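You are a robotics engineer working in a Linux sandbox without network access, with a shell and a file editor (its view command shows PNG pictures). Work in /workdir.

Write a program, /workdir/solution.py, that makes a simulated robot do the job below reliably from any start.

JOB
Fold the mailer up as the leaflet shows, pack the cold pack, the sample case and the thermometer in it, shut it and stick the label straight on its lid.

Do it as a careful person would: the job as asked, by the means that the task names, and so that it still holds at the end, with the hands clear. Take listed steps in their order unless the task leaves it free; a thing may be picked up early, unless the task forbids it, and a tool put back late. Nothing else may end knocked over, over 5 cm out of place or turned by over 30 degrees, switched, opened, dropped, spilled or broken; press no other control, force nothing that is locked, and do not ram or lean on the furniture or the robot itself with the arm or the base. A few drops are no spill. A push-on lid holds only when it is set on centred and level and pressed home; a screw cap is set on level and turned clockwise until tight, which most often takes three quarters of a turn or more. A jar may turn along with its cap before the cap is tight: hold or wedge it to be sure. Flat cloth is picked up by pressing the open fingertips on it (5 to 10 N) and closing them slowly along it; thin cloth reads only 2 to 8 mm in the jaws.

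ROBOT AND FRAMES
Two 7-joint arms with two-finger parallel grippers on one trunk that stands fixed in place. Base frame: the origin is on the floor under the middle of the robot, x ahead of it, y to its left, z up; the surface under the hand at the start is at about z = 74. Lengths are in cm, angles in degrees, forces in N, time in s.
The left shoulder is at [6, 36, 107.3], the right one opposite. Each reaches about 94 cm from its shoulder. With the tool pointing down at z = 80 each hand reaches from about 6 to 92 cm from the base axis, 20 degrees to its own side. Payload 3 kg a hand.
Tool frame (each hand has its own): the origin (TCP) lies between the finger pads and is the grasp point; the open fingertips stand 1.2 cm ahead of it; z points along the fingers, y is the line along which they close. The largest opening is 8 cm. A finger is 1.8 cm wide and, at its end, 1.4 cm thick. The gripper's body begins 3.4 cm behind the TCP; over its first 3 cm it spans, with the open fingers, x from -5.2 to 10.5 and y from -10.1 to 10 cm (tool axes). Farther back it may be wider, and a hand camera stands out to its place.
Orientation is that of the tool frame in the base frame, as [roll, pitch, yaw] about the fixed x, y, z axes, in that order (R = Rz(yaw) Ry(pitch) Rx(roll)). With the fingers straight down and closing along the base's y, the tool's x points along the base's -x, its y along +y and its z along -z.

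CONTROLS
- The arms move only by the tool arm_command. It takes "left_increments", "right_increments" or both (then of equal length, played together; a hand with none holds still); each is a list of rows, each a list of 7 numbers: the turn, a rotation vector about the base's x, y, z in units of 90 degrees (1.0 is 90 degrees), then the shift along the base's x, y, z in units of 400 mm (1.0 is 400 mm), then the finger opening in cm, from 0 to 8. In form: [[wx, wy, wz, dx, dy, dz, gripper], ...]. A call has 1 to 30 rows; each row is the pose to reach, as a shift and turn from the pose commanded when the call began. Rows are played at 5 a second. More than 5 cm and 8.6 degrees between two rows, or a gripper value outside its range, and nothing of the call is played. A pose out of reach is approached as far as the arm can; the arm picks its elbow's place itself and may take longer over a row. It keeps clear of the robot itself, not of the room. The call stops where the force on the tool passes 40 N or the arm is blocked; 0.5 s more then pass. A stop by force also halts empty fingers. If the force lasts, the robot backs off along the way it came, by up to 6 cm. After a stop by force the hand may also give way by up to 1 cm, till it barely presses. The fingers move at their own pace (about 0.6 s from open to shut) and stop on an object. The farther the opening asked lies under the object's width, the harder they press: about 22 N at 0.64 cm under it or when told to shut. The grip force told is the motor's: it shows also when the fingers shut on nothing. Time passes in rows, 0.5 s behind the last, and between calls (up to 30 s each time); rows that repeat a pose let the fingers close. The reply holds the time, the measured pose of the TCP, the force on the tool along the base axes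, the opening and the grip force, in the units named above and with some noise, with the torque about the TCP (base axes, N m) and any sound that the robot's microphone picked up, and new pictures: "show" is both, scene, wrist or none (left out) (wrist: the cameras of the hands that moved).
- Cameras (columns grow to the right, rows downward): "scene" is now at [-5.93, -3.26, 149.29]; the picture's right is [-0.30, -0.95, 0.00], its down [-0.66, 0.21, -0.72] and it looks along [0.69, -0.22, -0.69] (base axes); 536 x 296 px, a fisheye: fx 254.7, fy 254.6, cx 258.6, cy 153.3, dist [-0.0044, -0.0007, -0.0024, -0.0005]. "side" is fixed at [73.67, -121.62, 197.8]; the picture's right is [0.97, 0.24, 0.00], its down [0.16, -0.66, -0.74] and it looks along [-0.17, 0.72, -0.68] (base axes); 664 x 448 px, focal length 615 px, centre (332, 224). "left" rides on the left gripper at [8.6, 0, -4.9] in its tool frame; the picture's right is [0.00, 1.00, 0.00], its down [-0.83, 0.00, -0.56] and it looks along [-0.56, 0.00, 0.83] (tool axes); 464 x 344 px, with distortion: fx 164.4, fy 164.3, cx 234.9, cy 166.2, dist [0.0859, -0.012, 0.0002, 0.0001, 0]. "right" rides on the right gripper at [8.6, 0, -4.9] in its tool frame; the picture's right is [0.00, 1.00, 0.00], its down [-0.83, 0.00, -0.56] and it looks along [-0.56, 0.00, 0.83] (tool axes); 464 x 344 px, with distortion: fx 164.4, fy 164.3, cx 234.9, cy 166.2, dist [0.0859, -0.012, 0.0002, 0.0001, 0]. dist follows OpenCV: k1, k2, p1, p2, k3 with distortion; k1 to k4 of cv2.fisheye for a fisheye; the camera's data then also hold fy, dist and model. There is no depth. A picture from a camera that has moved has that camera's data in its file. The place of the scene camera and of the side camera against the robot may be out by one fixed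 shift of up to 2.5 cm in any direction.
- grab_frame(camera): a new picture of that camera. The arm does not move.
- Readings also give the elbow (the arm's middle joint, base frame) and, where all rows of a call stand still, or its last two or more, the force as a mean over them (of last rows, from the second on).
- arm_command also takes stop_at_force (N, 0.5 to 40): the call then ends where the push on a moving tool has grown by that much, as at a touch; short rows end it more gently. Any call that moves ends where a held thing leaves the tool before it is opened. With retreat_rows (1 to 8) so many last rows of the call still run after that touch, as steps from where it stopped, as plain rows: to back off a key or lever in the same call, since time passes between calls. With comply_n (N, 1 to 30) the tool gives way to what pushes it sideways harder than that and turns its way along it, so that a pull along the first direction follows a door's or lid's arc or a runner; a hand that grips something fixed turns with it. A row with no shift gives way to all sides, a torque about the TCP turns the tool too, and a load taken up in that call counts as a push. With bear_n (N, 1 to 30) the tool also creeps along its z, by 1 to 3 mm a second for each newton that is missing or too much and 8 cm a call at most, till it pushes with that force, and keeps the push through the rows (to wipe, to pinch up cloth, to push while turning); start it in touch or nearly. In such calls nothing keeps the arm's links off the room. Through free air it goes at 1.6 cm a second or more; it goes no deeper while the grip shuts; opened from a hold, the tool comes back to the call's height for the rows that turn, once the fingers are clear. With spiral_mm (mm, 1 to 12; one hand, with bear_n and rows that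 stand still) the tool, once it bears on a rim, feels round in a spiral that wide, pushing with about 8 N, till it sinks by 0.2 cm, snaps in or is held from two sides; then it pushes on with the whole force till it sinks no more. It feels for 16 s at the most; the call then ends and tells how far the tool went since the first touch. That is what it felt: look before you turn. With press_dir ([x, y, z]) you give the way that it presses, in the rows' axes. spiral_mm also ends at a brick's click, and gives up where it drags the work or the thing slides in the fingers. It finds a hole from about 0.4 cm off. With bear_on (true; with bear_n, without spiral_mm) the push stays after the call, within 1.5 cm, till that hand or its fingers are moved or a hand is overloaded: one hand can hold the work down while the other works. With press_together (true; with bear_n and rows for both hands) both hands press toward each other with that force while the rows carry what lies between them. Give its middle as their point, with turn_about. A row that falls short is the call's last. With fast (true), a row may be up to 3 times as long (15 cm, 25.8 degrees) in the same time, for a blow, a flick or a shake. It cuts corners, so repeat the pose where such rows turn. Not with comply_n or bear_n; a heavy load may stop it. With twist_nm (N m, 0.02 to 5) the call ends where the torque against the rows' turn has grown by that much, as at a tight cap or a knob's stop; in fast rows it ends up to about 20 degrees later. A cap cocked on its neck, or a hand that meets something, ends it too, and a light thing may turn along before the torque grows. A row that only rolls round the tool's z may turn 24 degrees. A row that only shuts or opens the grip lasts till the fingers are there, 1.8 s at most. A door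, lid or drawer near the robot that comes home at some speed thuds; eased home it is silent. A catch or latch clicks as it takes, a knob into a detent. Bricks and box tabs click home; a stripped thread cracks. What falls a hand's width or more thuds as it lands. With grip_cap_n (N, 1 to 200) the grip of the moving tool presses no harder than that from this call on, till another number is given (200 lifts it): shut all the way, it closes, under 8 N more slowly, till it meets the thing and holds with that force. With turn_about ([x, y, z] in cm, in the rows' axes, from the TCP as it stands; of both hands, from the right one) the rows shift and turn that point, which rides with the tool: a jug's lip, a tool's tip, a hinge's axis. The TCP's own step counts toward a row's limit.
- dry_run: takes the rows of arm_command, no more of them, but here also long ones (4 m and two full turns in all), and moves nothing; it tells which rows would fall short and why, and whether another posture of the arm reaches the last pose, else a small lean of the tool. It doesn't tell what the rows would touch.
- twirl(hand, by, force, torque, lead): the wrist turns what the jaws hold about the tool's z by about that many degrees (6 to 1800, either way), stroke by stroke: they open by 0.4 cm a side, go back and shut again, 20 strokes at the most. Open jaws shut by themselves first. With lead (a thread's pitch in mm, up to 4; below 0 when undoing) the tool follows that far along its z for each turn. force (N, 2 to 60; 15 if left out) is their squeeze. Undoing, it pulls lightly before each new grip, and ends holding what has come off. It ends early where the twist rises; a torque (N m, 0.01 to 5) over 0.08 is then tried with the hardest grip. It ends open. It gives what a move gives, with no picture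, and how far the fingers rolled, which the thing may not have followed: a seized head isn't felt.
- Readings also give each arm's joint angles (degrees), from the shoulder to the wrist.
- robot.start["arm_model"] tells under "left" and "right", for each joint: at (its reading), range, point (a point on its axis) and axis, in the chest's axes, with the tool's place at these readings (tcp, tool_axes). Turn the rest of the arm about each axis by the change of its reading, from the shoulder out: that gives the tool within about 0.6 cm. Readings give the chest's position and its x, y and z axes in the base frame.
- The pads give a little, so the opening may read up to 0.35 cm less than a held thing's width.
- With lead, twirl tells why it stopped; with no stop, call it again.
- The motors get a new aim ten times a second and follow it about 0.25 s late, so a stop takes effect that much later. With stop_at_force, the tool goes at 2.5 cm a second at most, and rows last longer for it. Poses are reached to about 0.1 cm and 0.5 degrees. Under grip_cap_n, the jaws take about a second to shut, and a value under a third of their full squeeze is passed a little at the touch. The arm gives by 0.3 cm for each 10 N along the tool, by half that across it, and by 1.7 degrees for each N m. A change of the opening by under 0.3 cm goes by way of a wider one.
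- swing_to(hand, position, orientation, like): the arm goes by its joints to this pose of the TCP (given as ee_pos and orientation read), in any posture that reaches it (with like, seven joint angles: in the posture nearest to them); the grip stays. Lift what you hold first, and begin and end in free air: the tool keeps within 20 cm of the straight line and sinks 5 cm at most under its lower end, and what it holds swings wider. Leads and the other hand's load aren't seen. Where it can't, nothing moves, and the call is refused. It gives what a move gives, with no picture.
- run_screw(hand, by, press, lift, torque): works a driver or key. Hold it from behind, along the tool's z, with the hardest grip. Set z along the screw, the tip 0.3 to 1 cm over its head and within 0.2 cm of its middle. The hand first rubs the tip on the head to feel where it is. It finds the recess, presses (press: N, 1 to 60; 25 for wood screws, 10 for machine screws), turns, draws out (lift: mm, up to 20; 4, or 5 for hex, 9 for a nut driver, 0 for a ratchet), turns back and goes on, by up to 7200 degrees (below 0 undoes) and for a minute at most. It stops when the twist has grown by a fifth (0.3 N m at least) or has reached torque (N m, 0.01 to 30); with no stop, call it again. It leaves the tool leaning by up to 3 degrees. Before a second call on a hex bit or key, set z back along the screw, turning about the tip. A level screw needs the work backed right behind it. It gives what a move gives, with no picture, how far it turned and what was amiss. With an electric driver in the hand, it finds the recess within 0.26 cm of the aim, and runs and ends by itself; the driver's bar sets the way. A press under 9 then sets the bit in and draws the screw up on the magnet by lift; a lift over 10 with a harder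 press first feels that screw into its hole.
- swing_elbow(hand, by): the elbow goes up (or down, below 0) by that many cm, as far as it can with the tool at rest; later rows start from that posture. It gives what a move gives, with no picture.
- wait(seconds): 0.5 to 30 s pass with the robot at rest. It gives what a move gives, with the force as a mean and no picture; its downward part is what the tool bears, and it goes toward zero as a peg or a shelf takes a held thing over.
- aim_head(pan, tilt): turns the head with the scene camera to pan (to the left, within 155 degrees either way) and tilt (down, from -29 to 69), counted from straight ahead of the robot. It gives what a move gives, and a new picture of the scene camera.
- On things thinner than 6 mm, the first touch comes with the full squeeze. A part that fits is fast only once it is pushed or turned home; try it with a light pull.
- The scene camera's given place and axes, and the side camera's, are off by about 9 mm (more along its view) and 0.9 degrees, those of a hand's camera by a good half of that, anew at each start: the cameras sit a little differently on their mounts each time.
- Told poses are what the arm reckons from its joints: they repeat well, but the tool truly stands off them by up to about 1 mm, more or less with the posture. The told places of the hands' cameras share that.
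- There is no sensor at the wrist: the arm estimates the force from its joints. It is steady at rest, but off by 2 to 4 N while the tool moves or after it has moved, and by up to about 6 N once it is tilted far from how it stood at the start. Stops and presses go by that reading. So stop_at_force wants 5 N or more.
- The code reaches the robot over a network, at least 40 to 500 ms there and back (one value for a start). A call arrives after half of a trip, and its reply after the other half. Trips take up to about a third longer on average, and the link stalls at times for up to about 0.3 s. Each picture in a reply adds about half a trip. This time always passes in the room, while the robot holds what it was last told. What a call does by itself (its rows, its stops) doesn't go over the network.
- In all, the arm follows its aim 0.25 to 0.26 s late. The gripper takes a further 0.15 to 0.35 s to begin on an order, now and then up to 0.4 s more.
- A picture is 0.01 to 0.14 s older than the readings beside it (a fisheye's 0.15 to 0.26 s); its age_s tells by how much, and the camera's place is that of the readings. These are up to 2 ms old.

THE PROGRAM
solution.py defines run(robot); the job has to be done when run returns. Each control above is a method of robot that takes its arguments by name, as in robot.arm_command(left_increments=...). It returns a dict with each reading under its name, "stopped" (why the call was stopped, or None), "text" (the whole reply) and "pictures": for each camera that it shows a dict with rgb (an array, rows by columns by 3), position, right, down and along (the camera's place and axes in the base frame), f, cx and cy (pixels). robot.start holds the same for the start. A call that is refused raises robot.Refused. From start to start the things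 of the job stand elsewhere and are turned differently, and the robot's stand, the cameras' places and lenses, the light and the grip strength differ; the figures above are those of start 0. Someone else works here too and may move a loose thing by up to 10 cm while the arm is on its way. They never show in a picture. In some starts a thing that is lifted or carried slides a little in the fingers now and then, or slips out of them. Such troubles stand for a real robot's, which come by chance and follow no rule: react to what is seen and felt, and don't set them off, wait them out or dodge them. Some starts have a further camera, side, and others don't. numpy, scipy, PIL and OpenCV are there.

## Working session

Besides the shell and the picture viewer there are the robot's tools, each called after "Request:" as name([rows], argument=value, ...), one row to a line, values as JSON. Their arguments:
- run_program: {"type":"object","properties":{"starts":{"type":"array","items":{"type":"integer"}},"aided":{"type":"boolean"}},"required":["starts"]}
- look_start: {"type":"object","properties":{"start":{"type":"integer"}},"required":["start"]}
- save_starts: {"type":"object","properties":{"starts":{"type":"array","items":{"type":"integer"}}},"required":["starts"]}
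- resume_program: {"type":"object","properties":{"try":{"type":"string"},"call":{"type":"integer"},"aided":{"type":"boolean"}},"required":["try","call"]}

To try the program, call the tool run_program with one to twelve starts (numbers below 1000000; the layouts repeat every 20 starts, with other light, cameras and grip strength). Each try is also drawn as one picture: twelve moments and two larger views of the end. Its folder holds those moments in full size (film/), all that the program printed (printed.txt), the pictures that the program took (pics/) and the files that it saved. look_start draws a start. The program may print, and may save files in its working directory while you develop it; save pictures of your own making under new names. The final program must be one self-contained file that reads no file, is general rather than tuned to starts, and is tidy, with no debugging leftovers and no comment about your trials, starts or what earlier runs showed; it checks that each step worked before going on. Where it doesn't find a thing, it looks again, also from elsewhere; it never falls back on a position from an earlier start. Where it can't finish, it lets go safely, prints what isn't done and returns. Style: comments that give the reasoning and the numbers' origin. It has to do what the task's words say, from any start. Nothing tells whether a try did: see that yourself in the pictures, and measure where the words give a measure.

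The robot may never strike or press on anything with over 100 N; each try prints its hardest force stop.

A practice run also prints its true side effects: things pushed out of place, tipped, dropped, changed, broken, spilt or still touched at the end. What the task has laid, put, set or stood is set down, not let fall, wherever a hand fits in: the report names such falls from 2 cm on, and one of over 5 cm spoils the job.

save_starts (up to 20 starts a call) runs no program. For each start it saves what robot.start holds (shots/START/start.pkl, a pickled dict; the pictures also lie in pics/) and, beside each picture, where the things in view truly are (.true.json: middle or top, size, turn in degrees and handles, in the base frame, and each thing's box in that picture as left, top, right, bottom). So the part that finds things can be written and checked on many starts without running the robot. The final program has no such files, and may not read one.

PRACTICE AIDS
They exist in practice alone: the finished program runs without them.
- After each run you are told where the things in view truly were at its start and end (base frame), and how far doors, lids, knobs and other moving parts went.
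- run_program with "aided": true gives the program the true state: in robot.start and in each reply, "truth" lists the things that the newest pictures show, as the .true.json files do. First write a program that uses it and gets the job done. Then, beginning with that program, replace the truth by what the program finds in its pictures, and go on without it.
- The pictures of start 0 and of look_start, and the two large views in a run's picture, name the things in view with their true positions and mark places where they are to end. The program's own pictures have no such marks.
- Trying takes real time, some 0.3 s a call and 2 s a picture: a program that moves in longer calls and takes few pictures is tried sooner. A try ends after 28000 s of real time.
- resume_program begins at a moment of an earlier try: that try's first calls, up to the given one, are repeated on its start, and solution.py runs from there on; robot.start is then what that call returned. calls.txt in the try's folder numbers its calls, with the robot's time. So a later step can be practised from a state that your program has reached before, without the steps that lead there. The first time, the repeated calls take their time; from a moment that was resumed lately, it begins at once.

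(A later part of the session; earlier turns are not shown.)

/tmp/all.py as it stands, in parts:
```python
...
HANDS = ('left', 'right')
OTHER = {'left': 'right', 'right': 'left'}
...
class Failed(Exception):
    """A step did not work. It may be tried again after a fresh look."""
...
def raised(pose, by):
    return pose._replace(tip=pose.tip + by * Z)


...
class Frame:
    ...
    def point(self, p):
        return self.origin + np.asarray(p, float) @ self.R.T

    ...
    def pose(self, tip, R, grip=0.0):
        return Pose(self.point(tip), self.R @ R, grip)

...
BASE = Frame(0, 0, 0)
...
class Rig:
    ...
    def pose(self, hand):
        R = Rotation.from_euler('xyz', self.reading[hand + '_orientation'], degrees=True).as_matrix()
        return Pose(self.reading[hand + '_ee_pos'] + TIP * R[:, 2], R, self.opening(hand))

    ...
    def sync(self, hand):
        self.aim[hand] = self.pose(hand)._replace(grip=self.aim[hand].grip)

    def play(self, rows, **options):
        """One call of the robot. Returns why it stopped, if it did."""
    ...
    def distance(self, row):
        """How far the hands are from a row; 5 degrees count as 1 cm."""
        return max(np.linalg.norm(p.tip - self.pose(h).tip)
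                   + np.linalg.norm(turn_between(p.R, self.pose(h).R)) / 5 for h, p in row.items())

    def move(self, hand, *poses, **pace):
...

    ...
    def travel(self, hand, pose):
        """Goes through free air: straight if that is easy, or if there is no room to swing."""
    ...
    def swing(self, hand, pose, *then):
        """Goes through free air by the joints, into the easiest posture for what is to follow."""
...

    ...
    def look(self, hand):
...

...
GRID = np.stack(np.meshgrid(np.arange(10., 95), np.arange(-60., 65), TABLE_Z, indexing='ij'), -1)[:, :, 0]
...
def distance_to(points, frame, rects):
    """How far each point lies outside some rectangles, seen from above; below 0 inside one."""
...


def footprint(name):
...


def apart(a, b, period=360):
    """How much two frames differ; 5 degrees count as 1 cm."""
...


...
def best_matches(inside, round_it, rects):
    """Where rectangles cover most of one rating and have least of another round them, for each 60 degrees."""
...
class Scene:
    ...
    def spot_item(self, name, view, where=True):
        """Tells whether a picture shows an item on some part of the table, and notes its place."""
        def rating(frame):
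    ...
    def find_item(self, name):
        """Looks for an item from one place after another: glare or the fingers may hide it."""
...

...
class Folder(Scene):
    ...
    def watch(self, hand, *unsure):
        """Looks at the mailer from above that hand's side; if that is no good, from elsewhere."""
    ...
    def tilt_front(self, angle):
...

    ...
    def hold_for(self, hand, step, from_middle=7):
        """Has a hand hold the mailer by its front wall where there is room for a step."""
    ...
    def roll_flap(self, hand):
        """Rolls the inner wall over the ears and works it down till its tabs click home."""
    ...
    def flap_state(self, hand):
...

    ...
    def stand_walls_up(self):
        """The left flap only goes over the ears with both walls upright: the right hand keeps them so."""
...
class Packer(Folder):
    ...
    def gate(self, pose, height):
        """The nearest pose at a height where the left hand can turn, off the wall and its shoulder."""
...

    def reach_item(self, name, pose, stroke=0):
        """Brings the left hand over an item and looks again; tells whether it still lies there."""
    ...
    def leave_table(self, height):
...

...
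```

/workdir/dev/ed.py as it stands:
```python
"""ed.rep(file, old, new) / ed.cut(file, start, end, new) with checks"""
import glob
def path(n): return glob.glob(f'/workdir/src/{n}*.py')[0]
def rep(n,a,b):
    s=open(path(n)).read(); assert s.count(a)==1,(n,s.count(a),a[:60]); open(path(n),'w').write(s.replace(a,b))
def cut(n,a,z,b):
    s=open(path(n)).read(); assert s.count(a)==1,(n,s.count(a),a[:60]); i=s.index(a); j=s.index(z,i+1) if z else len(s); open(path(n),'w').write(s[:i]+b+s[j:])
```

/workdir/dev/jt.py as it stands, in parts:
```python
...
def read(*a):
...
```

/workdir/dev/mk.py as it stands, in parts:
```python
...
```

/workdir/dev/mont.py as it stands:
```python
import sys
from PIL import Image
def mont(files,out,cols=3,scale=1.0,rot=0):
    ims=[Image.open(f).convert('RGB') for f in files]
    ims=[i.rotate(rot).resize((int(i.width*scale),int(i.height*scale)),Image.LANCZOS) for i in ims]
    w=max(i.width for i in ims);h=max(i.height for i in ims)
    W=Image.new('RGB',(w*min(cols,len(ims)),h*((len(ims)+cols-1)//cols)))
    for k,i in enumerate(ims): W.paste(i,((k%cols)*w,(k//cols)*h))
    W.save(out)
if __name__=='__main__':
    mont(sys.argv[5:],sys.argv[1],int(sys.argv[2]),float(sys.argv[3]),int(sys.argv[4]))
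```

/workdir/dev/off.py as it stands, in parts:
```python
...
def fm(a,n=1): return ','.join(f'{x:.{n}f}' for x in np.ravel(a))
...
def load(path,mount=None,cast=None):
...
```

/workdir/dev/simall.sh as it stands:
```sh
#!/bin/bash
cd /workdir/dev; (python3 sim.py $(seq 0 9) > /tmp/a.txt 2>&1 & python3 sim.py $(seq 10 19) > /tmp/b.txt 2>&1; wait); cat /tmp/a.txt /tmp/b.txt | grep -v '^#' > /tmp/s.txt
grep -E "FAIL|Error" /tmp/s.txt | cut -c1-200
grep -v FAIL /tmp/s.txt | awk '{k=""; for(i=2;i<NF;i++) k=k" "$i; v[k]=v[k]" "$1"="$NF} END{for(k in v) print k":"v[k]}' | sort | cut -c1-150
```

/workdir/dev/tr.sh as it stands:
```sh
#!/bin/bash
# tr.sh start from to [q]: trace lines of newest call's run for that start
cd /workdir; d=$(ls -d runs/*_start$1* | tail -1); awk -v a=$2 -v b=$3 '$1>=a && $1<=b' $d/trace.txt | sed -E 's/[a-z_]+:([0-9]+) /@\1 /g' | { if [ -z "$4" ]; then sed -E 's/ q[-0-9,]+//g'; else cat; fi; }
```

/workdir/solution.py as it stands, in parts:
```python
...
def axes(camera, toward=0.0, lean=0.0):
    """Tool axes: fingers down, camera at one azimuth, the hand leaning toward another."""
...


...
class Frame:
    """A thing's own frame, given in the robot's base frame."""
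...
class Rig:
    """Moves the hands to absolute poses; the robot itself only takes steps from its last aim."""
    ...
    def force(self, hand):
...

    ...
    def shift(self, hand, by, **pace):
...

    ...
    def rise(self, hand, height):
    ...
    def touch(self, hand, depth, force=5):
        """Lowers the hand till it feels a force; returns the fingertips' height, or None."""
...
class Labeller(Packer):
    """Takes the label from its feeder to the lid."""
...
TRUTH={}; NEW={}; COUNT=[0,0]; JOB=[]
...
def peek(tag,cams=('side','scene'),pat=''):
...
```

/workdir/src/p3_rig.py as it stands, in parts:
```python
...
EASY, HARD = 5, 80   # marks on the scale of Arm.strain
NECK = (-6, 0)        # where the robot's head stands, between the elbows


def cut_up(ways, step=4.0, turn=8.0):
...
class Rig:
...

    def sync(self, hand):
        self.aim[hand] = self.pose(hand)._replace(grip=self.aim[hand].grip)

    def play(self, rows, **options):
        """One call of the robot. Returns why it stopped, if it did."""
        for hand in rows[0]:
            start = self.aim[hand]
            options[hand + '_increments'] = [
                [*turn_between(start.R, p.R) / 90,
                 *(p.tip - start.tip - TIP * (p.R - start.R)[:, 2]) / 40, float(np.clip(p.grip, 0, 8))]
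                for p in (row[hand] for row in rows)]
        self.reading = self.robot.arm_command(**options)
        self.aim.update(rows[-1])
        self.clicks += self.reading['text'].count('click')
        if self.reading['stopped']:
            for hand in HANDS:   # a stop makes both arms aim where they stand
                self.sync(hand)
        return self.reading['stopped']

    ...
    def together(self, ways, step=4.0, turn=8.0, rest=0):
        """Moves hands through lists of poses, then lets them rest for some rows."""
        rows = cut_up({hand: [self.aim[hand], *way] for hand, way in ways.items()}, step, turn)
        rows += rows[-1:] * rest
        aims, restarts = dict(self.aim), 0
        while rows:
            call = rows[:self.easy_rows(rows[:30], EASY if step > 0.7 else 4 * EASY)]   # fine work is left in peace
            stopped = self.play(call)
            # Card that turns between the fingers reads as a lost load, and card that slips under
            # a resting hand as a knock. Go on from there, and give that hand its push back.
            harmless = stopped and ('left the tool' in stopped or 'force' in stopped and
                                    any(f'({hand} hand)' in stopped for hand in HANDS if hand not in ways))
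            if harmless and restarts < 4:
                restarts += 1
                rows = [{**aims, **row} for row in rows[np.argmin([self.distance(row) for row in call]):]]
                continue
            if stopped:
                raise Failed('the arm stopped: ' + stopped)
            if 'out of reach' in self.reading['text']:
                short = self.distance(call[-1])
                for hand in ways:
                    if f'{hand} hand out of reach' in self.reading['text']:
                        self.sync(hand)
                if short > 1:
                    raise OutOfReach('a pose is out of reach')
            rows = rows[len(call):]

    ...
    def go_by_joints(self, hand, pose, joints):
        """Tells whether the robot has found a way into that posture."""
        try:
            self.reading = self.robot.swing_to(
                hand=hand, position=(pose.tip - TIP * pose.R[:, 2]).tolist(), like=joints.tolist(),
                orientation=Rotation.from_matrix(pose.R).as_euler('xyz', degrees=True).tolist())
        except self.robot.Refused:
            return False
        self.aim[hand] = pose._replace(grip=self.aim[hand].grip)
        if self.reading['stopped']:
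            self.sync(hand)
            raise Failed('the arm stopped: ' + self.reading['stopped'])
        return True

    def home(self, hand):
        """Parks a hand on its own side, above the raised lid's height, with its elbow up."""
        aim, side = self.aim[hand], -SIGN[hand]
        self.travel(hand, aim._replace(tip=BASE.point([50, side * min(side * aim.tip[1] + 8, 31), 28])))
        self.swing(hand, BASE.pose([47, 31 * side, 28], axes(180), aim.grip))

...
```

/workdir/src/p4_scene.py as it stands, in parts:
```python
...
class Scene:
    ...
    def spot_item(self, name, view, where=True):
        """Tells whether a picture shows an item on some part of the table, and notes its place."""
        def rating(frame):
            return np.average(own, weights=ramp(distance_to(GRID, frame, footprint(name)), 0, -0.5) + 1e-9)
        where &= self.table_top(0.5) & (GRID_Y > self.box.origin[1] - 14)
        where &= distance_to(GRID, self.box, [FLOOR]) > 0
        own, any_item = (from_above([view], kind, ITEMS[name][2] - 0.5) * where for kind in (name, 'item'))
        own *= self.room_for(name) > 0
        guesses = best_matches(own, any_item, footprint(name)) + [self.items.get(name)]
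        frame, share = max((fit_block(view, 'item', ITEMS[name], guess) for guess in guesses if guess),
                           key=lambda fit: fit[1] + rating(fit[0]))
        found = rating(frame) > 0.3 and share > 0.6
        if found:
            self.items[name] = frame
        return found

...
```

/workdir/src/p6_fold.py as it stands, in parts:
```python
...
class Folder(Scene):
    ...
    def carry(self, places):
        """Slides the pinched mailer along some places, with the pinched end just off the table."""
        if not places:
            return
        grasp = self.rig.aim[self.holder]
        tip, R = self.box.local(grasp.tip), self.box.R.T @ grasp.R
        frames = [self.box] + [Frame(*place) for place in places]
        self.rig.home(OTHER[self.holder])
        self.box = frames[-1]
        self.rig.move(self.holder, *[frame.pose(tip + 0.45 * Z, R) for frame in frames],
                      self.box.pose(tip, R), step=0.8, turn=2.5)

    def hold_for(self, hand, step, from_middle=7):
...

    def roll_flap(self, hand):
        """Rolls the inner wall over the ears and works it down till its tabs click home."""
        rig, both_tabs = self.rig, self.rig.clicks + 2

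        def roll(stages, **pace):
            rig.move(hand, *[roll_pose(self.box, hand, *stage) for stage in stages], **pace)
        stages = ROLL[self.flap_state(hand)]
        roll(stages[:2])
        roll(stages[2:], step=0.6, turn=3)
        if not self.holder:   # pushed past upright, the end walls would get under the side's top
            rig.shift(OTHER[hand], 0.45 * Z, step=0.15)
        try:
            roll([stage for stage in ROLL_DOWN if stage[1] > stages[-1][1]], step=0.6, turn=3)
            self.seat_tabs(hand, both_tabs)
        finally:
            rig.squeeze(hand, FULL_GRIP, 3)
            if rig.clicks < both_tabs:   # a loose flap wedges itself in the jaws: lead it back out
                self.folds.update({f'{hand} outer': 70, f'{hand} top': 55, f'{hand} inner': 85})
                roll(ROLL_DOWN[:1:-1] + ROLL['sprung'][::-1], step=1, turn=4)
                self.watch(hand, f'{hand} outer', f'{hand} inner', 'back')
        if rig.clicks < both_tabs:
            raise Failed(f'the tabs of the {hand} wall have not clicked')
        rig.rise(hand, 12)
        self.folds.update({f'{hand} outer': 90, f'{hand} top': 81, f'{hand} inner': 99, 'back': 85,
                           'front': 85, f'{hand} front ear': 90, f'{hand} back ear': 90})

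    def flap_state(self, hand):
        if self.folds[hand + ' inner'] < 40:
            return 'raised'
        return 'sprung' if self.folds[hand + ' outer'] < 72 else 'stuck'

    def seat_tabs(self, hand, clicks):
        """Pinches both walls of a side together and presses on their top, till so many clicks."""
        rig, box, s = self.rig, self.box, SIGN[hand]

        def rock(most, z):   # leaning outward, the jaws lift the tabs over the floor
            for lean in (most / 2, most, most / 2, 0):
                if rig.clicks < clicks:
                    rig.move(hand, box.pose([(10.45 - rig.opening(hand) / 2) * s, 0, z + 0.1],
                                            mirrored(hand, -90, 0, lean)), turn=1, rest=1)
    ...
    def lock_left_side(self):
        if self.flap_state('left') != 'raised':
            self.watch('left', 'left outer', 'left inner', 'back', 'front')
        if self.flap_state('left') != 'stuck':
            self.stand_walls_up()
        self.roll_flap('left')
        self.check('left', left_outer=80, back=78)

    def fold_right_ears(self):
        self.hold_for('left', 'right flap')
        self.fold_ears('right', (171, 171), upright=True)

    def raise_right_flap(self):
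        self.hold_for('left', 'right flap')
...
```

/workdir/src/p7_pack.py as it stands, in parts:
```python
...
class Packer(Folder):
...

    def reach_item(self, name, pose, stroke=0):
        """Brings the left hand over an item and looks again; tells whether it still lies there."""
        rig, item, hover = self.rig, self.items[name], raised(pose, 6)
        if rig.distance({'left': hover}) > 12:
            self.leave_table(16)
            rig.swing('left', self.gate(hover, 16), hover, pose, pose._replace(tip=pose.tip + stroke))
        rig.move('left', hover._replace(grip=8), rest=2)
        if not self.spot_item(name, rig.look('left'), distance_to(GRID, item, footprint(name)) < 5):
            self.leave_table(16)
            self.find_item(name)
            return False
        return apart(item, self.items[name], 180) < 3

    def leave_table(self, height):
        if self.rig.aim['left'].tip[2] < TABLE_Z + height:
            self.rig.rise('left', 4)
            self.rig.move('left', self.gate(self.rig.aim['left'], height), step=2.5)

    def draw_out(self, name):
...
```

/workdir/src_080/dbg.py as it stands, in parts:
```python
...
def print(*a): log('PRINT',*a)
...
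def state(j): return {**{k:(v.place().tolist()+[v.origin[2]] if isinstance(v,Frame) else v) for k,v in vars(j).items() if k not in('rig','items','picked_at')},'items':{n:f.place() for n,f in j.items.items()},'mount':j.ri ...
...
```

```bash
cd /workdir && dev/tr.sh 46 120 131 q | cut -c1-200; dev/tr.sh 47 586 600 q | cut -c1-200; dev/tr.sh 57 240 253 | cut -c1-150;  python3 dev/mont.py pics/m.png 2 1 0 runs/081_start46/fail13[1-4]*; cat > dev/v.py <<'E'
from off import *
for r in sorted(glob.glob('/workdir/runs/08[01]_*')):
    n=r.split('/')[-1]; out=[]
    last=None
    for f in sorted(glob.glob(r+'/k*.pkl')):
        d=pickle.load(open(f,'rb')); T={t['name']:t for t in d['truth']}
        if 'mailer left wall top' in T and 'mailer right wall top' in T and 'mailer left inner wall' in T and 'mailer right inner wall' in T:
            last=[round(T[f'mailer {s} {p}']['now'],1) for s in('left','right') for p in('outer wall','wall top','inner wall') if f'mailer {s} {p}' in T]
    print(n,last)
E
cd dev; python3 v.py
```

```text
120 @1243 @1205 l:46.97,30.94,103.21 f-0,-0,1 o8.0 q2,147,1,54,7 r:42.44,-0.99,77.07 f2,-0,0 o1.62 q-17,134,-51,16,24
121 @1243 @1209 l:46.97,30.94,103.21 f-0,0,1 o8.0 q2,147,1,54,6 r:44.61,-1.62,79.15 f-0,0,1 o0.26 q-16,134,-49,18,18
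122 @1243 @1210 l:46.99,30.96,103.21 f-1,0,-0 o8.0 q2,147,1,54,6 r:44.61,-1.63,79.12 f1,0,-0 o0.26 q-17,134,-47,18,17
123 @1243 @1211 l:46.98,30.96,103.21 f-0,1,-0 o8.0 q2,147,1,54,6 r:44.58,-1.60,79.12 f0,-1,-1 o0.9 q-17,134,-47,18,17
124 @1243 @1212 l:46.98,30.97,103.21 f0,1,-1 o8.0 q2,147,1,54,6 r:44.89,-1.76,78.40 f-0,0,1 o0.9 q-17,133,-48,17,18
125 @1213 @1178 l:46.98,30.96,103.21 f-1,0,-1 o8.0 q2,147,1,54,6 r:44.85,-1.65,78.59 f2,1,6 o0.26 q-18,133,-48,17,18
126 @1213 @1179 l:46.98,30.96,103.21 f-1,0,-1 o8.0 q2,147,1,54,6 r:44.84,-1.64,78.59 f1,-1,3 o0.26 q-18,133,-48,17,18
127 @1246 @1226 l:46.97,30.97,103.21 f-2,1,-0 o8.0 q2,147,1,54,6 r:45.96,-2.01,78.90 f0,1,5 o0.26 q2,132,-25,20,-10
128 @1247 @1236 l:49.99,30.98,103.16 f-2,-1,-0 o8.0 q2,142,0,54,6 r:45.96,-2.03,78.90 f-1,-1,7 o0.26 q2,132,-25,20,-10
129 @1247 @1236 l:46.93,31.00,103.17 f1,0,0 o8.0 q2,147,1,54,6 r:45.97,-2.04,78.90 f0,0,5 o0.26 q2,132,-25,20,-10
130 @1247 @1238 l:46.96,30.99,103.18 f0,0,2 o8.0 q2,147,1,54,6 r:40.89,-3.55,78.90 f2,-1,1 o0.26 q2,142,-34,13,-18
586 @1856 @1839 l:51.58,-4.66,82.05 f-3,2,4 o1.5 q8,86,15,77,-150 r:39.23,-3.48,83.61 f3,0,2 o1.25 q1,102,-42,104,29
587 @1856 @1841 l:51.60,-4.66,82.04 f-5,1,2 o1.48 q8,86,15,77,-150 r:37.66,2.26,84.69 f0,-1,-2 o1.25 q2,90,-40,111,26
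588 @1856 @1842 l:60.77,-4.52,95.16 f-4,1,-1 o1.48 q9,48,12,105,-146 r:37.62,2.28,84.68 f-1,-0,-2 o1.25 q2,90,-40,111,26
589 @1862 l:50.70,3.59,102.94 f-3,1,-1 o1.48 q7,94,15,94,-151 r:37.61,2.28,84.67 f-1,1,-3 o1.25 q2,90,-40,111,26
590 @1862 l:47.03,30.95,103.26 f-1,1,0 o1.48 q3,147,1,54,6 r:37.63,2.27,84.67 f-1,-1,-2 o1.25 q2,90,-40,111,26
591 @1861 l:47.04,30.95,103.24 f-1,2,1 o1.48 q3,146,1,54,6 r:37.62,2.27,86.17 f0,0,-3 o1.25 q2,91,-40,112,25
592 @1861 l:47.05,30.96,103.24 f-1,2,1 o1.48 q3,146,1,54,6 r:37.66,2.25,90.19 f-0,0,-1 o1.25 q2,93,-41,114,24
593 @1862 l:47.05,30.92,103.25 f-1,0,1 o1.48 q3,146,1,54,6 r:48.09,-4.62,100.60 f-1,2,-1 o1.25 q-2,99,-51,111,11
598 @1897 l:49.93,31.06,103.16 f-3,1,-1 o1.48 q2,142,1,54,6 r:48.00,-4.55,100.61 f-2,-1,-2 o1.25 q-2,99,-51,111,11
599 @1897 l:46.97,30.94,103.27 f-4,1,0 o1.48 q3,147,1,54,6 r:48.05,-4.58,100.60 f-1,1,-3 o1.25 q-2,99,-51,111,11
600 @1897 l:47.01,30.96,103.25 f-2,1,0 o1.48 q3,147,1,54,6 r:49.76,-12.64,102.20 f-2,1,-2 o1.25 q-4,112,-55,105,11
240 @1416 @1453 l:47.97,7.15,78.38 f-0,-1,-2 o0.9 r:47.98,-21.58,90.75 f-3,-2,2 o1.22
241 @1416 @1457 l:47.97,7.15,78.38 f0,-1,-2 o1.34 r:47.98,-21.59,90.74 f-2,-1,2 o1.22
242 @1416 @1458 l:47.97,7.20,77.56 f-1,-0,2 o1.34 r:47.98,-21.58,90.75 f-2,-2,3 o1.22
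243 @1416 @1460 l:47.95,7.16,77.49 f-1,-2,-0 o0.9 r:47.98,-21.58,90.74 f-2,-2,4 o1.22
244 @1416 @1460 l:47.95,7.16,77.49 f-1,-1,-1 o0.9 r:47.98,-21.58,90.74 f-2,-2,3 o1.22
245 @1416 @1462 l:48.02,7.14,77.49 f-2,2,9 o0.9 r:47.96,-21.59,90.75 f-2,-2,2 o1.22
246 @1416 @1463 l:48.03,7.14,77.44 f-0,1,9 o0.93 r:47.97,-21.59,90.75 f-2,-2,2 o1.22
247 @1416 @1466 l:48.05,7.13,77.43 f-3,4,16 o0.93 r:47.95,-21.58,90.76 f-2,-2,2 o1.22
248 @1416 @1466 l:48.05,7.12,77.40 f-4,4,21 o0.93 r:47.94,-21.59,90.77 f-2,-1,2 o1.22
249 @1416 @1466 l:48.06,7.10,77.34 f-6,6,24 o0.96 r:47.93,-21.58,90.77 f-2,-2,2 o1.22
250 @1416 @1466 l:48.08,7.07,77.29 f-7,7,31 o0.99 r:47.93,-21.57,90.78 f-2,-2,2 o1.22
251 @1496 @1418 l:48.16,7.01,77.30 f-1,-1,-0 o3.04 r:47.98,-21.59,90.74 f-2,-2,2 o1.22
252 @1496 @1425 l:47.97,7.20,87.14 f-0,0,-2 o3.04 r:47.99,-21.59,90.73 f-2,-2,2 o1.22
253 @1161 @1148 l:43.16,16.19,99.06 f0,-0,-2 o3.04 r:47.97,-21.58,90.74 f-2,-2,2 o1.22
080_start40 [80.2, 99.1, 89.6, 80.6, 98.7]
080_start41 [89.6, 80.4, 98.9, 89.6, 81.1, 98.1]
080_start42 [89.6, 80.1, 99.2, 81.1, 98.1]
080_start43 [79.8, 99.4, 89.6, 80.0, 99.2]
080_start45 [89.6, 80.2, 99.0, 89.6, 80.9, 98.3]
080_start47 [3.3, 1.4, 0.4, -0.0, -0.0]
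080_start48 [80.2, 99.0, 89.6, 80.7, 98.6]
080_start51 [89.6, 80.6, 98.6, 89.6, 79.8, 99.4]
081_start14 [89.6, 80.0, 99.2, 89.6, 80.6, 98.7]
081_start44 [80.5, 98.7, 89.6, 80.0, 99.2]
081_start46 [80.5, 98.8, 89.6, 81.0, 98.3]
081_start47 [89.6, 79.6, 99.7, 89.6, 80.4, 98.9]
081_start49 [80.4, 98.8, 89.6, 80.3, 98.9]
081_start50 [89.6, 80.8, 98.5, 80.5, 98.8]
081_start52 [0.0, -0.0, -0.0, 0.0, -0.0, -0.0]
081_start53 [0.0, 0.0, 0.0, 0.0, 0.0, 0.0]
081_start56 [89.6, 80.3, 98.9, 80.3, 99.0]
081_start57 [79.7, 99.6, 89.6, 79.9, 99.3]
081_start58 [89.6, 80.7, 98.5, 79.9, 99.4]
081_start59 [80.0, 99.2, 89.6, 80.7, 98.5]
```

View /workdir/pics/m.png

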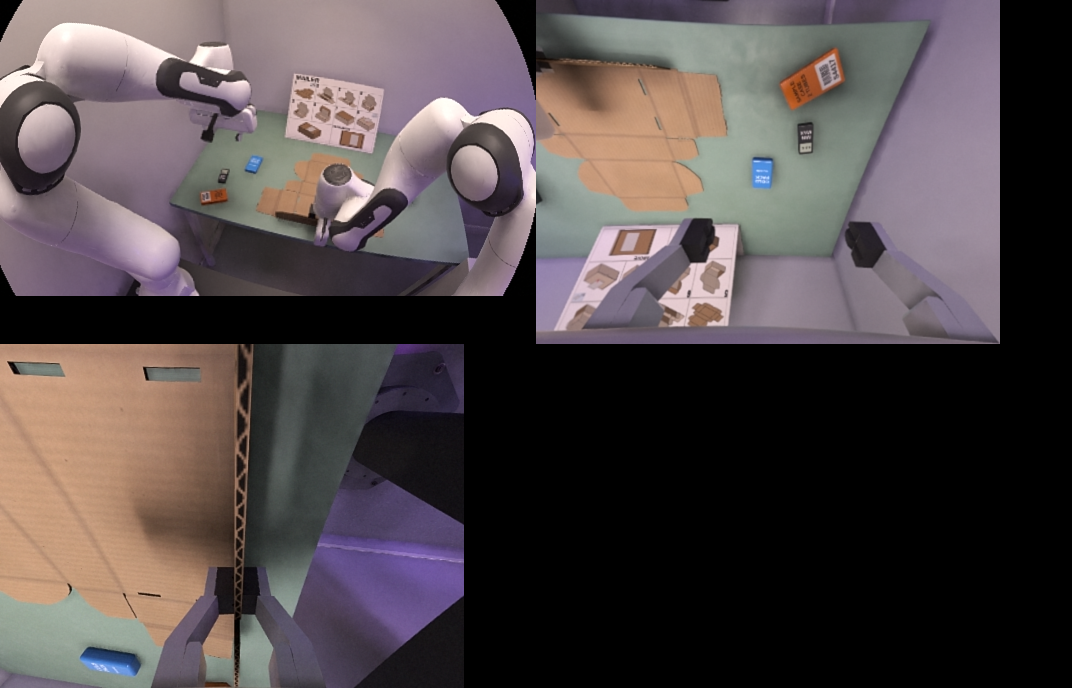

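```bash
cd /workdir && cat > dev/v.py <<'E'
from off import *
for n in ('081_start57','081_start47'):
  o=[]
  for f in sorted(glob.glob(f'/workdir/runs/{n}/k*.pkl')):
    d=pickle.load(open(f,'rb')); T={t['name']:t for t in d['truth']}
    if T.get('mailer left wall top',{}).get('now',0)>50: o.append(f"{f[-7:-4]}:{T['mailer left wall top']['now']:.1f}")
  print(n,*o)
print({k:v for k,v in T.items() if 'wall top' in k or k=='mailer' or k=='label'})
E
cd dev; python3 v.py; cd ..; grep -E "^==|^  k" runs/081_start57/log.txt | sed -n '/== 6/,$p' | cut -c1-110 | grep -E "==|=" ; ls runs/081_start57 | grep -v -E "^k[0-9]|^state"; tail -30 runs/081_start57/printed.txt | cut -c1-300
```

```text
081_start57 029:80.0 030:80.0 031:80.0 032:79.9 033:79.9 034:79.9 035:79.8 036:79.8 037:79.7 038:79.7 039:79.7 041:79.7 042:79.7 043:79.7 044:79.7 046:79.7 047:79.7 050:79.7 051:79.7 052:79.7 053:79.7 054:79.7 055:79.7 060:79.7 061:79.7 062:79.7 063:79.7 064:79.7 065:79.7 066:79.7 067:79.4 068:78.3 069:78.3 070:77.6 071:76.8 072:76.8 078:76.7 080:76.7 081:76.7 082:76.7 083:76.7 084:76.7 085:76.7 086:76.7 087:76.7
081_start47 029:80.1 030:80.1 031:80.1 032:80.2 033:80.2 034:80.2 035:80.2 036:80.2 037:80.3 038:80.3 039:80.3 043:80.3 044:80.3 046:80.3 047:80.3 052:80.3 053:80.3 054:80.3 055:80.3 056:80.3 061:80.3 062:80.3 063:80.3 064:80.3 065:80.3 066:80.3 067:80.3 068:80.2 069:79.8 070:79.8 071:79.3 072:79.2 073:79.2 079:79.2 081:79.2 082:79.2 083:79.2 084:79.2 085:79.6 086:79.6 087:79.6 088:79.6
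{'mailer': {'name': 'mailer', 'centre': [47.5, -2.9, 74.1], 'size': [20.6, 12.8, 0.3], 'yaw': -88.0, 'tilt': 0, 'foot_top_z': [74.0, 74.3]}, 'label': {'name': 'label', 'centre': [46.8, -4.0, 80.4], 'size': [7.0, 9.5, 0.0], 'yaw': -87.0, 'tilt': 2, 'foot_top_z': [80.1, 80.6]}, 'mailer right wall top': {'name': 'mailer right wall top', 'centre': [47.9, -12.9, 80.5], 'moves': 'turns', 'axis': [-1.0, -0.04, 0.0], 'pivot': [47.9, -13.2, 80.4], 'now': 80.4, 'shut_open': [90.0, 0.0]}, 'mailer left wall top': {'name': 'mailer left wall top', 'centre': [47.1, 7.2, 80.5], 'moves': 'turns', 'axis': [1.0, 0.04, 0.0], 'pivot': [47.1, 7.5, 80.4], 'now': 79.6, 'shut_open': [90.0, 0.0]}}
== 6 lock the left side call 185 t=341
  k25r 0.98 48,3,-90 err -0.2,0.0,-0.3 B=56/58
  k26r 1.00 48,3,-90 err -0.1,-0.0,-0.1 F=76/75 RFE=72/70 RBE=67
  k27r 1.00 48,-3,-90 err -0.2,0.0,-0.1 F=83/82
  k28l 0.99 48,-3,-90 err -0.1,0.1,0.3 F=90/90 B=88/88 LO=43 RBE=67/70
  k29l 1.00 48,-3,-89 err -0.1,-0.0,0.6 B=84 LO=87 LT=81/80
== 7 fold the right ears call 255 t=485
  k30r 1.00 48,-3,-90 err -0.1,-0.1,-0.0 F=85/84 LO=91/90 LI=99/99
  k31r 1.00 48,-3,-90 err -0.1,-0.1,-0.1 B=83/84
  k32r 1.00 47,4,-91 err 0.1,-0.1,-0.8 F=89/89
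  k33r 1.00 47,4,-91 err 0.0,-0.1,-1.0 RFE=91/89 RBE=91
== 8 raise the right flap call 294 t=553
  k35r 0.99 47,4,-91 err 0.1,-0.1,-1.0 RO=44
== 9 lock the right side call 304 t=575
  k37r 1.00 48,-3,-91 err -0.1,-0.1,-0.6 RO=87
== 10 pack the cold pack call 337 t=641
  k42r 0.99 48,-3,-90 err -0.2,-0.2,-0.5 RT=81/80
  k45r 1.00 48,-3,-90 err -0.2,-0.1,-0.2 RBE=90/90 RO=86/90 RI=99/99
== 11 pack the sample case call 364 t=687
== 12 pack the thermometer call 388 t=728
== 13 fold the right wing call 423 t=787
  k68r 1.00 48,-3,-91 err -0.2,-0.2,-1.1 RW=91/89
== 14 fold the tuck call 441 t=822
  k70r 1.00 48,-3,-91 err -0.1,-0.2,-1.2 T=33
== 15 fold the left wing call 453 t=843
  k71r 1.00 48,-3,-91 err -0.2,-0.1,-1.0 T=32/30
  k75l 1.00 48,-3,-89 err 0.1,0.0,0.8 B=88/88 LW=91/90
== 16 shut the lid call 476 t=886
  k80l 1.00 48,-3,-90 err -0.0,0.1,-0.0 L=88 T=90
== 17 lay the label on call 504 t=944
  k83l 0.95 48,-3,-90 err 0.0,-0.1,0.3 F=85/84 L=85/91 T=90/88
== 18 press the label on call 530 t=1008
  k84l 1.00 48,-3,-90 err 0.0,0.1,-0.0 L=88/92
  k86l 1.00 48,-3,-90 err 0.1,0.0,0.2 L=88/93
== 19 take the hands away call 564 t=1068
calls.txt
film
film.png
log.txt
moves.pkl
pics
printed.txt
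solution.py
trace.txt
```

```bash
cd /workdir && cp -r src src_081 && cat > dev/e.py <<'E'
from ed import *
cut('p7',"    def reach_item(","    def leave_table",'''    def reach_item(self, name, pose, stroke=0):
        """Brings the left hand over an item and looks again; tells whether it still lies there."""
        rig, item, hover = self.rig, self.items[name], raised(pose, 6)

        def come_over():
            if rig.distance({'left': hover}) > 12:
                self.leave_table(16)
                rig.swing('left', self.gate(hover, 16), hover, pose, pose._replace(tip=pose.tip + stroke))
            rig.move('left', hover._replace(grip=8), rest=2)
        come_over()
        if not self.spot_item(name, rig.look('left'), distance_to(GRID, item, footprint(name)) < 5):
            self.leave_table(16)
            self.find_item(name)
            if apart(item, self.items[name], 180) < 3:   # it was only hard to see from close by
                come_over()
        return apart(item, self.items[name], 180) < 3

''')
rep('p4',"        guesses = best_matches(own, any_item, footprint(name)) + [self.items.get(name)]\n",
"        before = self.items.get(name)\n        guesses = best_matches(own, any_item, footprint(name)) + [before]\n")
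rep('p4',"        found = rating(frame) > 0.3 and share > 0.6\n",
"""        unmoved = before is not None and apart(frame, before, 180) < 1.5   # then glare may hide its colour
        found = share > 0.6 and (rating(frame) > 0.3 or unmoved)
""")
cut('p3',"        self.aim[hand] = pose._replace(grip=self.aim[hand].grip)\n        if self.reading['stopped']","    def home",'''        self.aim[hand], stopped = pose._replace(grip=self.aim[hand].grip), self.reading['stopped']
        if stopped:
            other = {OTHER[hand]: self.aim[OTHER[hand]]}
            self.sync(*HANDS)
            if LOST_LOAD not in stopped:
                raise Failed('the arm stopped: ' + stopped)
            self.play([other])
        return not stopped

''')
rep('p3',"""    def sync(self, hand):
        self.aim[hand] = self.pose(hand)._replace(grip=self.aim[hand].grip)
""","""    def sync(self, *hands):
        \"\"\"Aims where the hands stand, as the robot does with both of them after any stop.\"\"\"
        for hand in hands:
            self.aim[hand] = self.pose(hand)._replace(grip=self.aim[hand].grip)
""")
rep('p3',"""            for hand in HANDS:   # a stop makes both arms aim where they stand
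                self.sync(hand)
""","            self.sync(*HANDS)\n")
rep('p3',"""            # Card that turns between the fingers reads as a lost load, and card that slips under
            # a resting hand as a knock. Go on from there, and give that hand its push back.
            harmless = stopped and ('left the tool' in stopped or""","""            # Card that slips under a resting hand reads as a knock. Go on, and give that hand its push back.
            harmless = stopped and (LOST_LOAD in stopped or""")
rep('p3',"NECK = (-6, 0)        # where the robot's head stands, between the elbows\n","""NECK = (-6, 0)       # where the robot's head stands, between the elbows
LOST_LOAD = 'left the tool'   # a harmless stop: card that turns between the fingers causes it too
""")
rep('p3',"""        self.travel(hand, aim._replace(tip=BASE.point([50, side * min(side * aim.tip[1] + 8, 31), 28])))
""","""        outward = 8 + 22 * max(0, side * aim.R[1, 2])   # farther if its wrist leans toward the other arm
        self.travel(hand, aim._replace(tip=BASE.point([50, side * min(side * aim.tip[1] + outward, 31), 28])))
""")
rep('p6',"        if self.folds[hand + ' inner'] < 40:","        if self.folds[hand + ' top'] + self.folds[hand + ' inner'] < 58:")
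rep('p6',"""        self.rig.move(self.holder, *[frame.pose(tip + 0.45 * Z, R) for frame in frames],
                      self.box.pose(tip, R), step=0.8, turn=2.5)
""","""        self.rig.move(self.holder, *[frame.pose(tip + 0.45 * Z, R) for frame in frames], step=0.8, turn=2.5)
        self.rig.move(self.holder, self.box.pose(tip, R), step=0.1)
""")
print('ok')
E
cd dev && python3 e.py && cat sa.sh sim.py ../src/x.py; cat > v.py <<'E'
from off import *
for r in sorted(glob.glob('/workdir/runs/081_*')):
    o=[]
    for f in sorted(glob.glob(r+'/state[69]_*.pkl')):
        d=pickle.load(open(f,'rb')); s='left' if 'state6' in f else 'right'
        o.append(fm([d['folds'][f'{s} {p}'] for p in('outer','top','inner')],0))
    print(r[-7:],o)
E
python3 v.py
```

```text
ok
#!/bin/bash
cd /workdir/dev; SH=1 ./simall.sh > /tmp/o.txt; grep -v shift: /tmp/o.txt; grep ' shift ' /tmp/s.txt | awk '{t[$1]+=$NF; u[$2]+=$NF/20} END{for(k in t) printf "%s=%d ",k,t[k]; print ""; for(k in u) if(u[k]>15) printf "%s=%d ",k,u[k]}'; date +%T
"""sim.py layouts...: whole job on a kinematic stand-in, reports elbow / limit / arm-arm trouble"""
from off import *
from lay import truth
import traceback
EDGE=[29,22,36,21,22,22,37,22,22,34,24,22,21,29,32,28,21,32,24,33]
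def segd(a,b):
    A=np.concatenate([np.linspace(p,q,8) for p,q in zip(a,a[1:])]); B=np.concatenate([np.linspace(p,q,8) for p,q in zip(b,b[1:])])
    return np.linalg.norm(A[:,None]-B,axis=-1).min()
class Fake:
    class Refused(Exception): pass
    def __init__(s):
        s.q={h:np.array(AM[h]['at'],float) for h in HANDS}; s.g={h:8 for h in HANDS}; s.notes={}; s.n=0; s.shifts={}
        s.A={h:Arm(h,{'arm_model':AM,'chest position':[0,0,107.3]}) for h in HANDS}; s.k=Dummy(); s.k.forward=lambda h,q:s.A[h].forward(q)
        s.start={**s.read(),'arm_model':AM}
    def read(s,text=''):
        r={'chest position':[0,0,107.3],'text':text,'stopped':None}; s.n+=1
        for h in HANDS:
            t,R,P,_=s.k.forward(h,s.q[h]); r.update({h+'_ee_pos':t-TIP*R[:,2],h+'_orientation':Rotation.from_matrix(R).as_euler('xyz',degrees=True),h+'_opening':max(s.g[h],.3),h+'_joint angles':s.q[h].copy(),h+'_contact_force':[0,0,0],h+'_elbow':P[3]})
        return r
    def where(s):
        fr=[f for f in traceback.extract_stack() if f.filename=='/tmp/all.py' and any(f.name in vars(c) for c in(Scene,Folder,Packer,Labeller))]
        return ' '.join(f'{f.name}:{f.lineno}' for f in ([fr[0],fr[-1]] if len(fr)>1 else fr))
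    def note(s,kind,val):
        k=(s.where(),kind); s.notes[k]=max(s.notes.get(k,-99),val)
    def check(s,h):
        q=s.q[h]; L={g:s.k.forward(g,s.q[g]) for g in HANDS}; P=L[h][2]; lo,hi=np.transpose(AM[h]['range']); m=np.minimum(q-lo,hi-q)
        if abs(P[3,1])>(41 if h=='left' else 43): s.note(h[0]+' ELBOW',abs(P[3,1]))
        if h=='left' and s.A[h].line(q)[3:,1].max()>46: s.note('wrist',s.A[h].line(q)[3:,1].max())
        if np.hypot(P[3,0]+6,P[3,1])<18: s.note(h[0]+' neck',-np.hypot(P[3,0]+6,P[3,1]))
        if m.min()<4: s.note(f'{h[0]} q{m.argmin()+1}',-m.min())
        l=s.A[h].line(q); d=cdist(l,s.A[OTHER[h]].line(s.q[OTHER[h]])).min()
        if d<NEAR: s.note('near',-d)
        d=cdist(l[:2],l[4:]).min()
        if d<14.5: s.note(h[0]+' own',-d)
        if abs(q[2])>90 and os.environ.get("TW"): s.note(h[0]+' twist',abs(q[2]))
    def arm_command(s,**k):
        hs=[h for h in HANDS if h+'_increments' in k]; st={h:s.k.forward(h,s.q[h]) for h in hs}
        for i in range(len(k[hs[0]+'_increments'])):
            for h in hs:
                row=np.array(k[h+'_increments'][i]); t0,R0=st[h][:2]; R=Rotation.from_rotvec(row[:3]*90,degrees=True).as_matrix()@R0; t=t0-TIP*R0[:,2]+40*row[3:6]+TIP*R[:,2]; s.g[h]=row[6]
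                lo,hi=np.transpose(AM[h]['range']); q=q0=s.q[h]
                for it in range(40):
                    a,b,P,A=s.k.forward(h,q); e=np.r_[t-a,turn_between(b,R)]
                    if abs(e).max()<.02: break
                    d=np.linalg.pinv(A)@e; q=np.clip(q+d/max(1,abs(d).max()/10),lo,hi)
                s.q[h]=q
                if abs(q-q0).max()>.5: s.check(h)
                if abs(q-q0).max()>45: s.note(h[0]+' jump',abs(q-q0).max())
                if abs(e).max()>.5: s.note(h[0]+' REACH',abs(e).max()); return s.read(h+' hand out of reach')
        return s.read()
    def swing_to(s,hand,position,orientation,like):
        R=Rotation.from_euler('xyz',orientation,degrees=True).as_matrix(); p=Pose(position+TIP*R[:,2],R,0)
        q=s.A[hand].solve(np.array(like),p)
        if q is None or (q<s.A[hand].low).any() or (q>s.A[hand].high).any(): s.note('REFUSED',1); raise s.Refused('no way')
        q0=s.q[hand]; t0=s.k.forward(hand,q0)[0]
        if np.linalg.norm(t0-p.tip)<.1: s.shifts[s.where()]=s.shifts.get(s.where(),0)+np.linalg.norm(q-q0)
        for f in np.linspace(.1,1,10): s.q[hand]=q0+f*(q-q0); s.check(hand)
        return s.read()
NEAR=float(os.environ.get('NEAR',13))
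Rig.look=lambda s,h:None
def touch(s,h,d,f=5): s.shift(h,-Z*d/3); return s.aim[h].tip[2]-74
Rig.touch=touch
def force(s,h):
    f=sys._getframe(1)
    if f.f_code.co_name=='stroke' and f.f_locals.get('v',-99)>-12.3: return -10*f.f_locals['box'].R[:,1]
    if f.f_code.co_name=='press' and 'share' in f.f_locals: return f.f_locals['force']*f.f_locals['share']*Z
    return np.zeros(3)
Rig.force=force
def getc(s):
    if sys._getframe(1).f_code.co_name!='play': s._c+=.3
    return s._c
Rig.clicks=property(getc,lambda s,v:setattr(s,'_c',v))
Scene.see_box=lambda *a:True
Scene.spot_item=Packer.feel_item=lambda *a:True
Scene.find_item=lambda s,n:s.rig.look_at('left',BASE.point([46,30,0]),180,30,38)
_p=Folder.pinch; Folder.pinch=lambda s,h,p,t:_p(s,h,p,.3)
import off; off.fit_block=lambda v,m,size,frame,reach:(frame,1)
def li(s): s.rig.look_at('left',s.box.point([0,0,2]),s.box.yaw-90,22,34); return 1
Packer.look_inside=li; Packer.in_box=lambda s,n:li(s)
def ins(s,hover): s.rig.look_at('left',hover.point(-3*Z),15,0,36); return 0,0,0
Labeller.inspect=ins
def survey(s):
    rig=s.rig
    for h in HANDS: rig.home(h)
    for h in HANDS[::-1]:
        k=SIGN[h]; rig.look_at(h,BASE.point([48,-10*k,0]),180,30,48)
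        for t,p in ((-40,10),(90,15),(160,5)): rig.look_at(h,s.box.point(6*Y),180+k*t,p,35)
        rig.home(h)
    rig.look_at('left',BASE.point([46,30,0]),180,30,42); s.see_label()
    for h in HANDS: rig.home(h)
Scene.survey=survey
def make(s):
    T=truth(s); r=Fake(); j=Labeller(Rig(r)); fr=lambda n,z=74:Frame(*T[n]['centre'][:2],T[n]['yaw'],z)
    j.edge=EDGE[s]; j.leaflet=j.edge+float(os.environ.get('LF',48)); j.wall=53.5; j.leaflet_end=24; j.box=fr('mailer'); j.label=fr('label',81.5); j.items={n:fr(n) for n in ITEMS}
    return r,j
if __name__=='__main__':
  for s in map(int,sys.argv[1:]):
    r,j=make(s); t=time.time()
    for name,step,*a in steps(j):
        try: step(*a)
        except (Failed,r.Refused) as e: print(s,'FAIL',name,e,*[f'{f.name}:{f.lineno}' for f in traceback.extract_tb(e.__traceback__)[1:]]); break
    print(f'# {s} calls {r.n} {time.time()-t:.0f}s')
    for (w,k),v in r.notes.items(): print(s,w,k,f'{abs(v):.1f}')
    for w,v in r.shifts.items():
        if os.environ.get('SH'): print(s,w,'shift',f'{v:.0f}')
def run(robot):
    job=Labeller(Rig(robot)); rig=job.rig; box=job.box=Frame(48,-1,-90); h='left'; s=-1
    for g in HANDS: rig.sync(g)
    rig.aim[h]=box.pose([-(10.45-0.45),0,3.25],mirrored(h,-90,0,-6)); rig.aim['right']=rig.aim['right']._replace(grip=1.2)
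    P=lambda t: peek(f'{t} z{rig.pose(h).tip[2]-74:.2f} f{fm(rig.force(h),0)} o{rig.opening(h)} g{rig.reading[h+"_grip_force"]} c{rig.clicks}',('right','side'),'wall')
    job.holder=None; job.folds.update({'back':70,'front':70,'left outer':45,'left top':50,'left inner':60})
    rig.squeeze(h,200,3)
    for st in ROLL_DOWN[:1:-1] + ROLL_AGAIN[::-1]:
        rig.move(h,roll_pose(box,h,*st),step=1,turn=4)
        if st[0]<90: P(str(st))
    job.back_off(); P('off')
    job.lock_left_side(); P('end')
start14 ['43,5,-1', '44,5,-2']
start44 ['44,5,-1', '44,5,-2']
start46 ['44,4,-1', '44,5,-2']
start47 ['44,4,-2', '44,5,-2']
start49 ['43,5,-1', '43,5,-2']
start50 ['44,5,-1', '45,5,-2']
start52 ['44,4,-1', '44,5,-2', '52,54,30', '70,55,85']
start53 []
start56 ['45,5,-1', '45,5,-2']
start57 ['44,4,-1', '44,5,-1']
start58 ['44,5,-2', '44,5,-2']
start59 ['44,5,-2', '43,4,-2']
```

```bash
cd /workdir && cat > dev/e.py <<'E'
from ed import *
rep('p6',"                self.watch(hand, f'{hand} outer', f'{hand} inner', 'back')\n","")
cut('p6',"    def flap_state(","    def seat_tabs",'''    def flap_state(self, hand):
        """A side flap is just raised or, after a roll that failed, has sprung back or is stuck on the ears."""
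        if self.folds[hand + ' top'] > 30:
            self.watch(hand, hand + ' outer', hand + ' inner', 'back', 'front')
        if self.folds[hand + ' top'] + self.folds[hand + ' inner'] < 58:
            return 'raised'
        return 'sprung' if self.folds[hand + ' outer'] < 72 else 'stuck'

''')
rep('p6',"    def roll_flap(self, hand):","    def roll_flap(self, hand, state):")
rep('p6',"ROLL[self.flap_state(hand)]","ROLL[state]")
rep('p6',"""        if self.flap_state('left') != 'raised':
            self.watch('left', 'left outer', 'left inner', 'back', 'front')
        if self.flap_state('left') != 'stuck':
            self.stand_walls_up()
        self.roll_flap('left')
""","""        state = self.flap_state('left')
        if state != 'stuck':
            self.stand_walls_up()
        self.roll_flap('left', state)
""")
rep('p6',"""        self.hold_for('left', 'right flap')
        self.tilt_front(88)
        self.roll_flap('right')
""","""        self.hold_for('left', 'right flap')
        self.tilt_front(88)
        self.roll_flap('right', self.flap_state('right'))
""")
print('ok')
E
cd dev && python3 e.py && cd .. && T=3 dev/mk.py 10 'runs/081_start52/state9_402*'; tail -3 runs/081_start57/calls.txt; (dev/sa.sh > /tmp/sa.txt 2>&1 &)
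```

```text
ok
resume runs/081_start52/state9_402.pkl call 402
566 1070.0 s swing_to
567 1071.4 s arm_command
568 1073.8 s swing_to
```

```bash
cd /workdir && cat >> solution.py <<'E'
_run=run
def run(robot):
    global RESUME
    if robot.start['clock']<1000: return _run(robot)
    RESUME=None
    job=Labeller(Rig(robot)); rig=job.rig
    P=lambda t: peek(f'{t} z{rig.pose("left").tip[2]-74:.2f} f{fm(rig.force("left"),0)} c{rig.clicks}',('scene','side','right'),'wall')
    P('start'); t=TRUTH['mailer']; box=Frame(*t['centre'][:2],t['yaw'])
    rig.travel('left',box.pose([-10.8,0,14],axes(-90),0))
    rig.move('left',box.pose([-10.8,0,7.2],axes(-90),0))
    rig.touch('left',1.2,6); P('touch')
    for i in range(3):
        rig.shift('left',-0.2*Z,step=0.1); P('press')
    rig.rise('left',10); P('off')
E
python3 -c "compile(open('/workdir/solution.py').read(),'s','exec')"
```

```text
(no output)
```

Request:
resume_program(try="081_start52", call=402, aided=true)

```text
start 52: the program ran to its end; ended at 849 s after 92 calls; force stops 5, the hardest at 50 N; side effects: none; picture: runs/082_start52/film.png
truly, at the start (base frame, cm): mailer middle [39.2, 4.1, 74.1], turned -113.0 degrees; cold pack middle [48.0, 34.2, 74.9], turned 38.0 degrees; mailer inside top [39.6, 3.9, 74.3], turned -113.0 degrees; sample case middle [38.7, 44.4, 75.0], turned 85.0 degrees; thermometer middle [49.7, 47.3, 74.8], turned 38.0 degrees; label middle [61.5, -30.8, 81.5], turned -80.0 degrees; mailer lid middle [56.7, -3.4, 74.1], turned to -0.0 degrees (shut 90.0, open 0.0); mailer right lid wing middle [52.2, -14.0, 74.1], turned to 0.0 degrees (shut 90.0, open 0.0); mailer tuck flap middle [65.0, -6.9, 74.1], turned to -0.0 degrees (shut 90.0, open 0.0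); mailer back wall middle [48.0, 0.3, 74.1], turned to -0.0 degrees (shut 90.0, open 0.0); mailer right back ear middle [42.9, -11.4, 74.1], turned to 0.0 degrees (shut 90.0, open 0.0); mailer left lid wing middle [61.3, 7.2, 74.1], turned to 0.0 degrees (shut 90.0, open 0.0); label feeder middle [65.0, -30.1, 77.7], turned -80.0 degrees; mailer left inner wall middle [47.3, 22.9, 74.1], turned to 0.0 degrees (shut 90.0, open 0.0); mailer left back ear middle [53.0, 12.2, 74.1], turned to 0.0 degrees (shut 90.0, open 0.0); mailer right outer wall middle [33.9, -8.3, 74.1], turned to 0.0 degrees (shut 90.0, open 0.0)
truly, at the end (base frame, cm): mailer middle [46.4, 7.6, 74.1], turned -90.0 degrees; cold pack middle [58.1, 39.8, 74.9], turned 38.0 degrees; mailer inside top [46.8, 7.6, 74.3], turned -90.0 degrees; sample case middle [38.7, 44.4, 75.0], turned 85.0 degrees; thermometer middle [49.7, 47.3, 74.8], turned 38.0 degrees; label middle [61.5, -30.8, 81.5], turned -80.0 degrees; mailer left lid wing middle [52.6, 19.1, 86.8], turned to 0.3 degrees (shut 90.0, open 0.0); mailer tuck flap middle [52.4, 7.6, 95.7], turned to 0.0 degrees (shut 90.0, open 0.0); mailer left wall top middle [46.4, 17.6, 80.5], turned to 80.6 degrees (shut 90.0, open 0.0); mailer left outer wall middle [46.4, 17.9, 77.3], turned to 89.6 degrees (shut 90.0, open 0.0); mailer lid middle [52.6, 7.6, 86.7], turned to -0.0 degrees (shut 90.0, open 0.0); mailer left inner wall middle [46.4, 17.2, 77.5], turned to 98.6 degrees (shut 90.0, open 0.0); label feeder middle [65.0, -30.1, 77.7], turned -80.0 degrees; mailer right lid wing middle [52.6, -4.0, 86.8], turned to 0.1 degrees (shut 90.0, open 0.0); mailer right wall top middle [46.4, -6.9, 79.1], turned to 63.4 degrees (shut 90.0, open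 0.0); mailer right inner wall middle [46.4, -4.6, 81.6], turned to 24.9 degrees (shut 90.0, open 0.0)
truly, parts that move: mailer lid turns from 90 (shut) to 0 (open) degrees: -0 at the start, -0.4 to 2.2 on the way, -0 at the end; mailer right lid wing turns from 90 (shut) to 0 (open) degrees: 0 at the start, 0 to 0.1 on the way, 0.1 at the end; mailer tuck flap turns from 90 (shut) to 0 (open) degrees: -0 at the start, -0 to 0.1 on the way, 0 at the end; mailer back wall turns from 90 (shut) to 0 (open) degrees: -0 at the start, -0 to 136.1 on the way, 91 at the end; mailer right back ear turns from 90 (shut) to 0 (open) degrees: 0 at the start, 0 to 163.6 on the way, 88.9 at the end; mailer left lid wing turns from 90 (shut) to 0 (open) degrees: 0 at the start, 0 to 0.5 on the way, 0.3 at the end; mailer left inner wall turns from 90 (shut) to 0 (open) degrees: 0 at the start, 0 to 112.9 on the way, 98.6 at the end; mailer left back ear turns from 90 (shut) to 0 (open) degrees: 0 at the start, 0 to 170.5 on the way, 89.6 at the end
```

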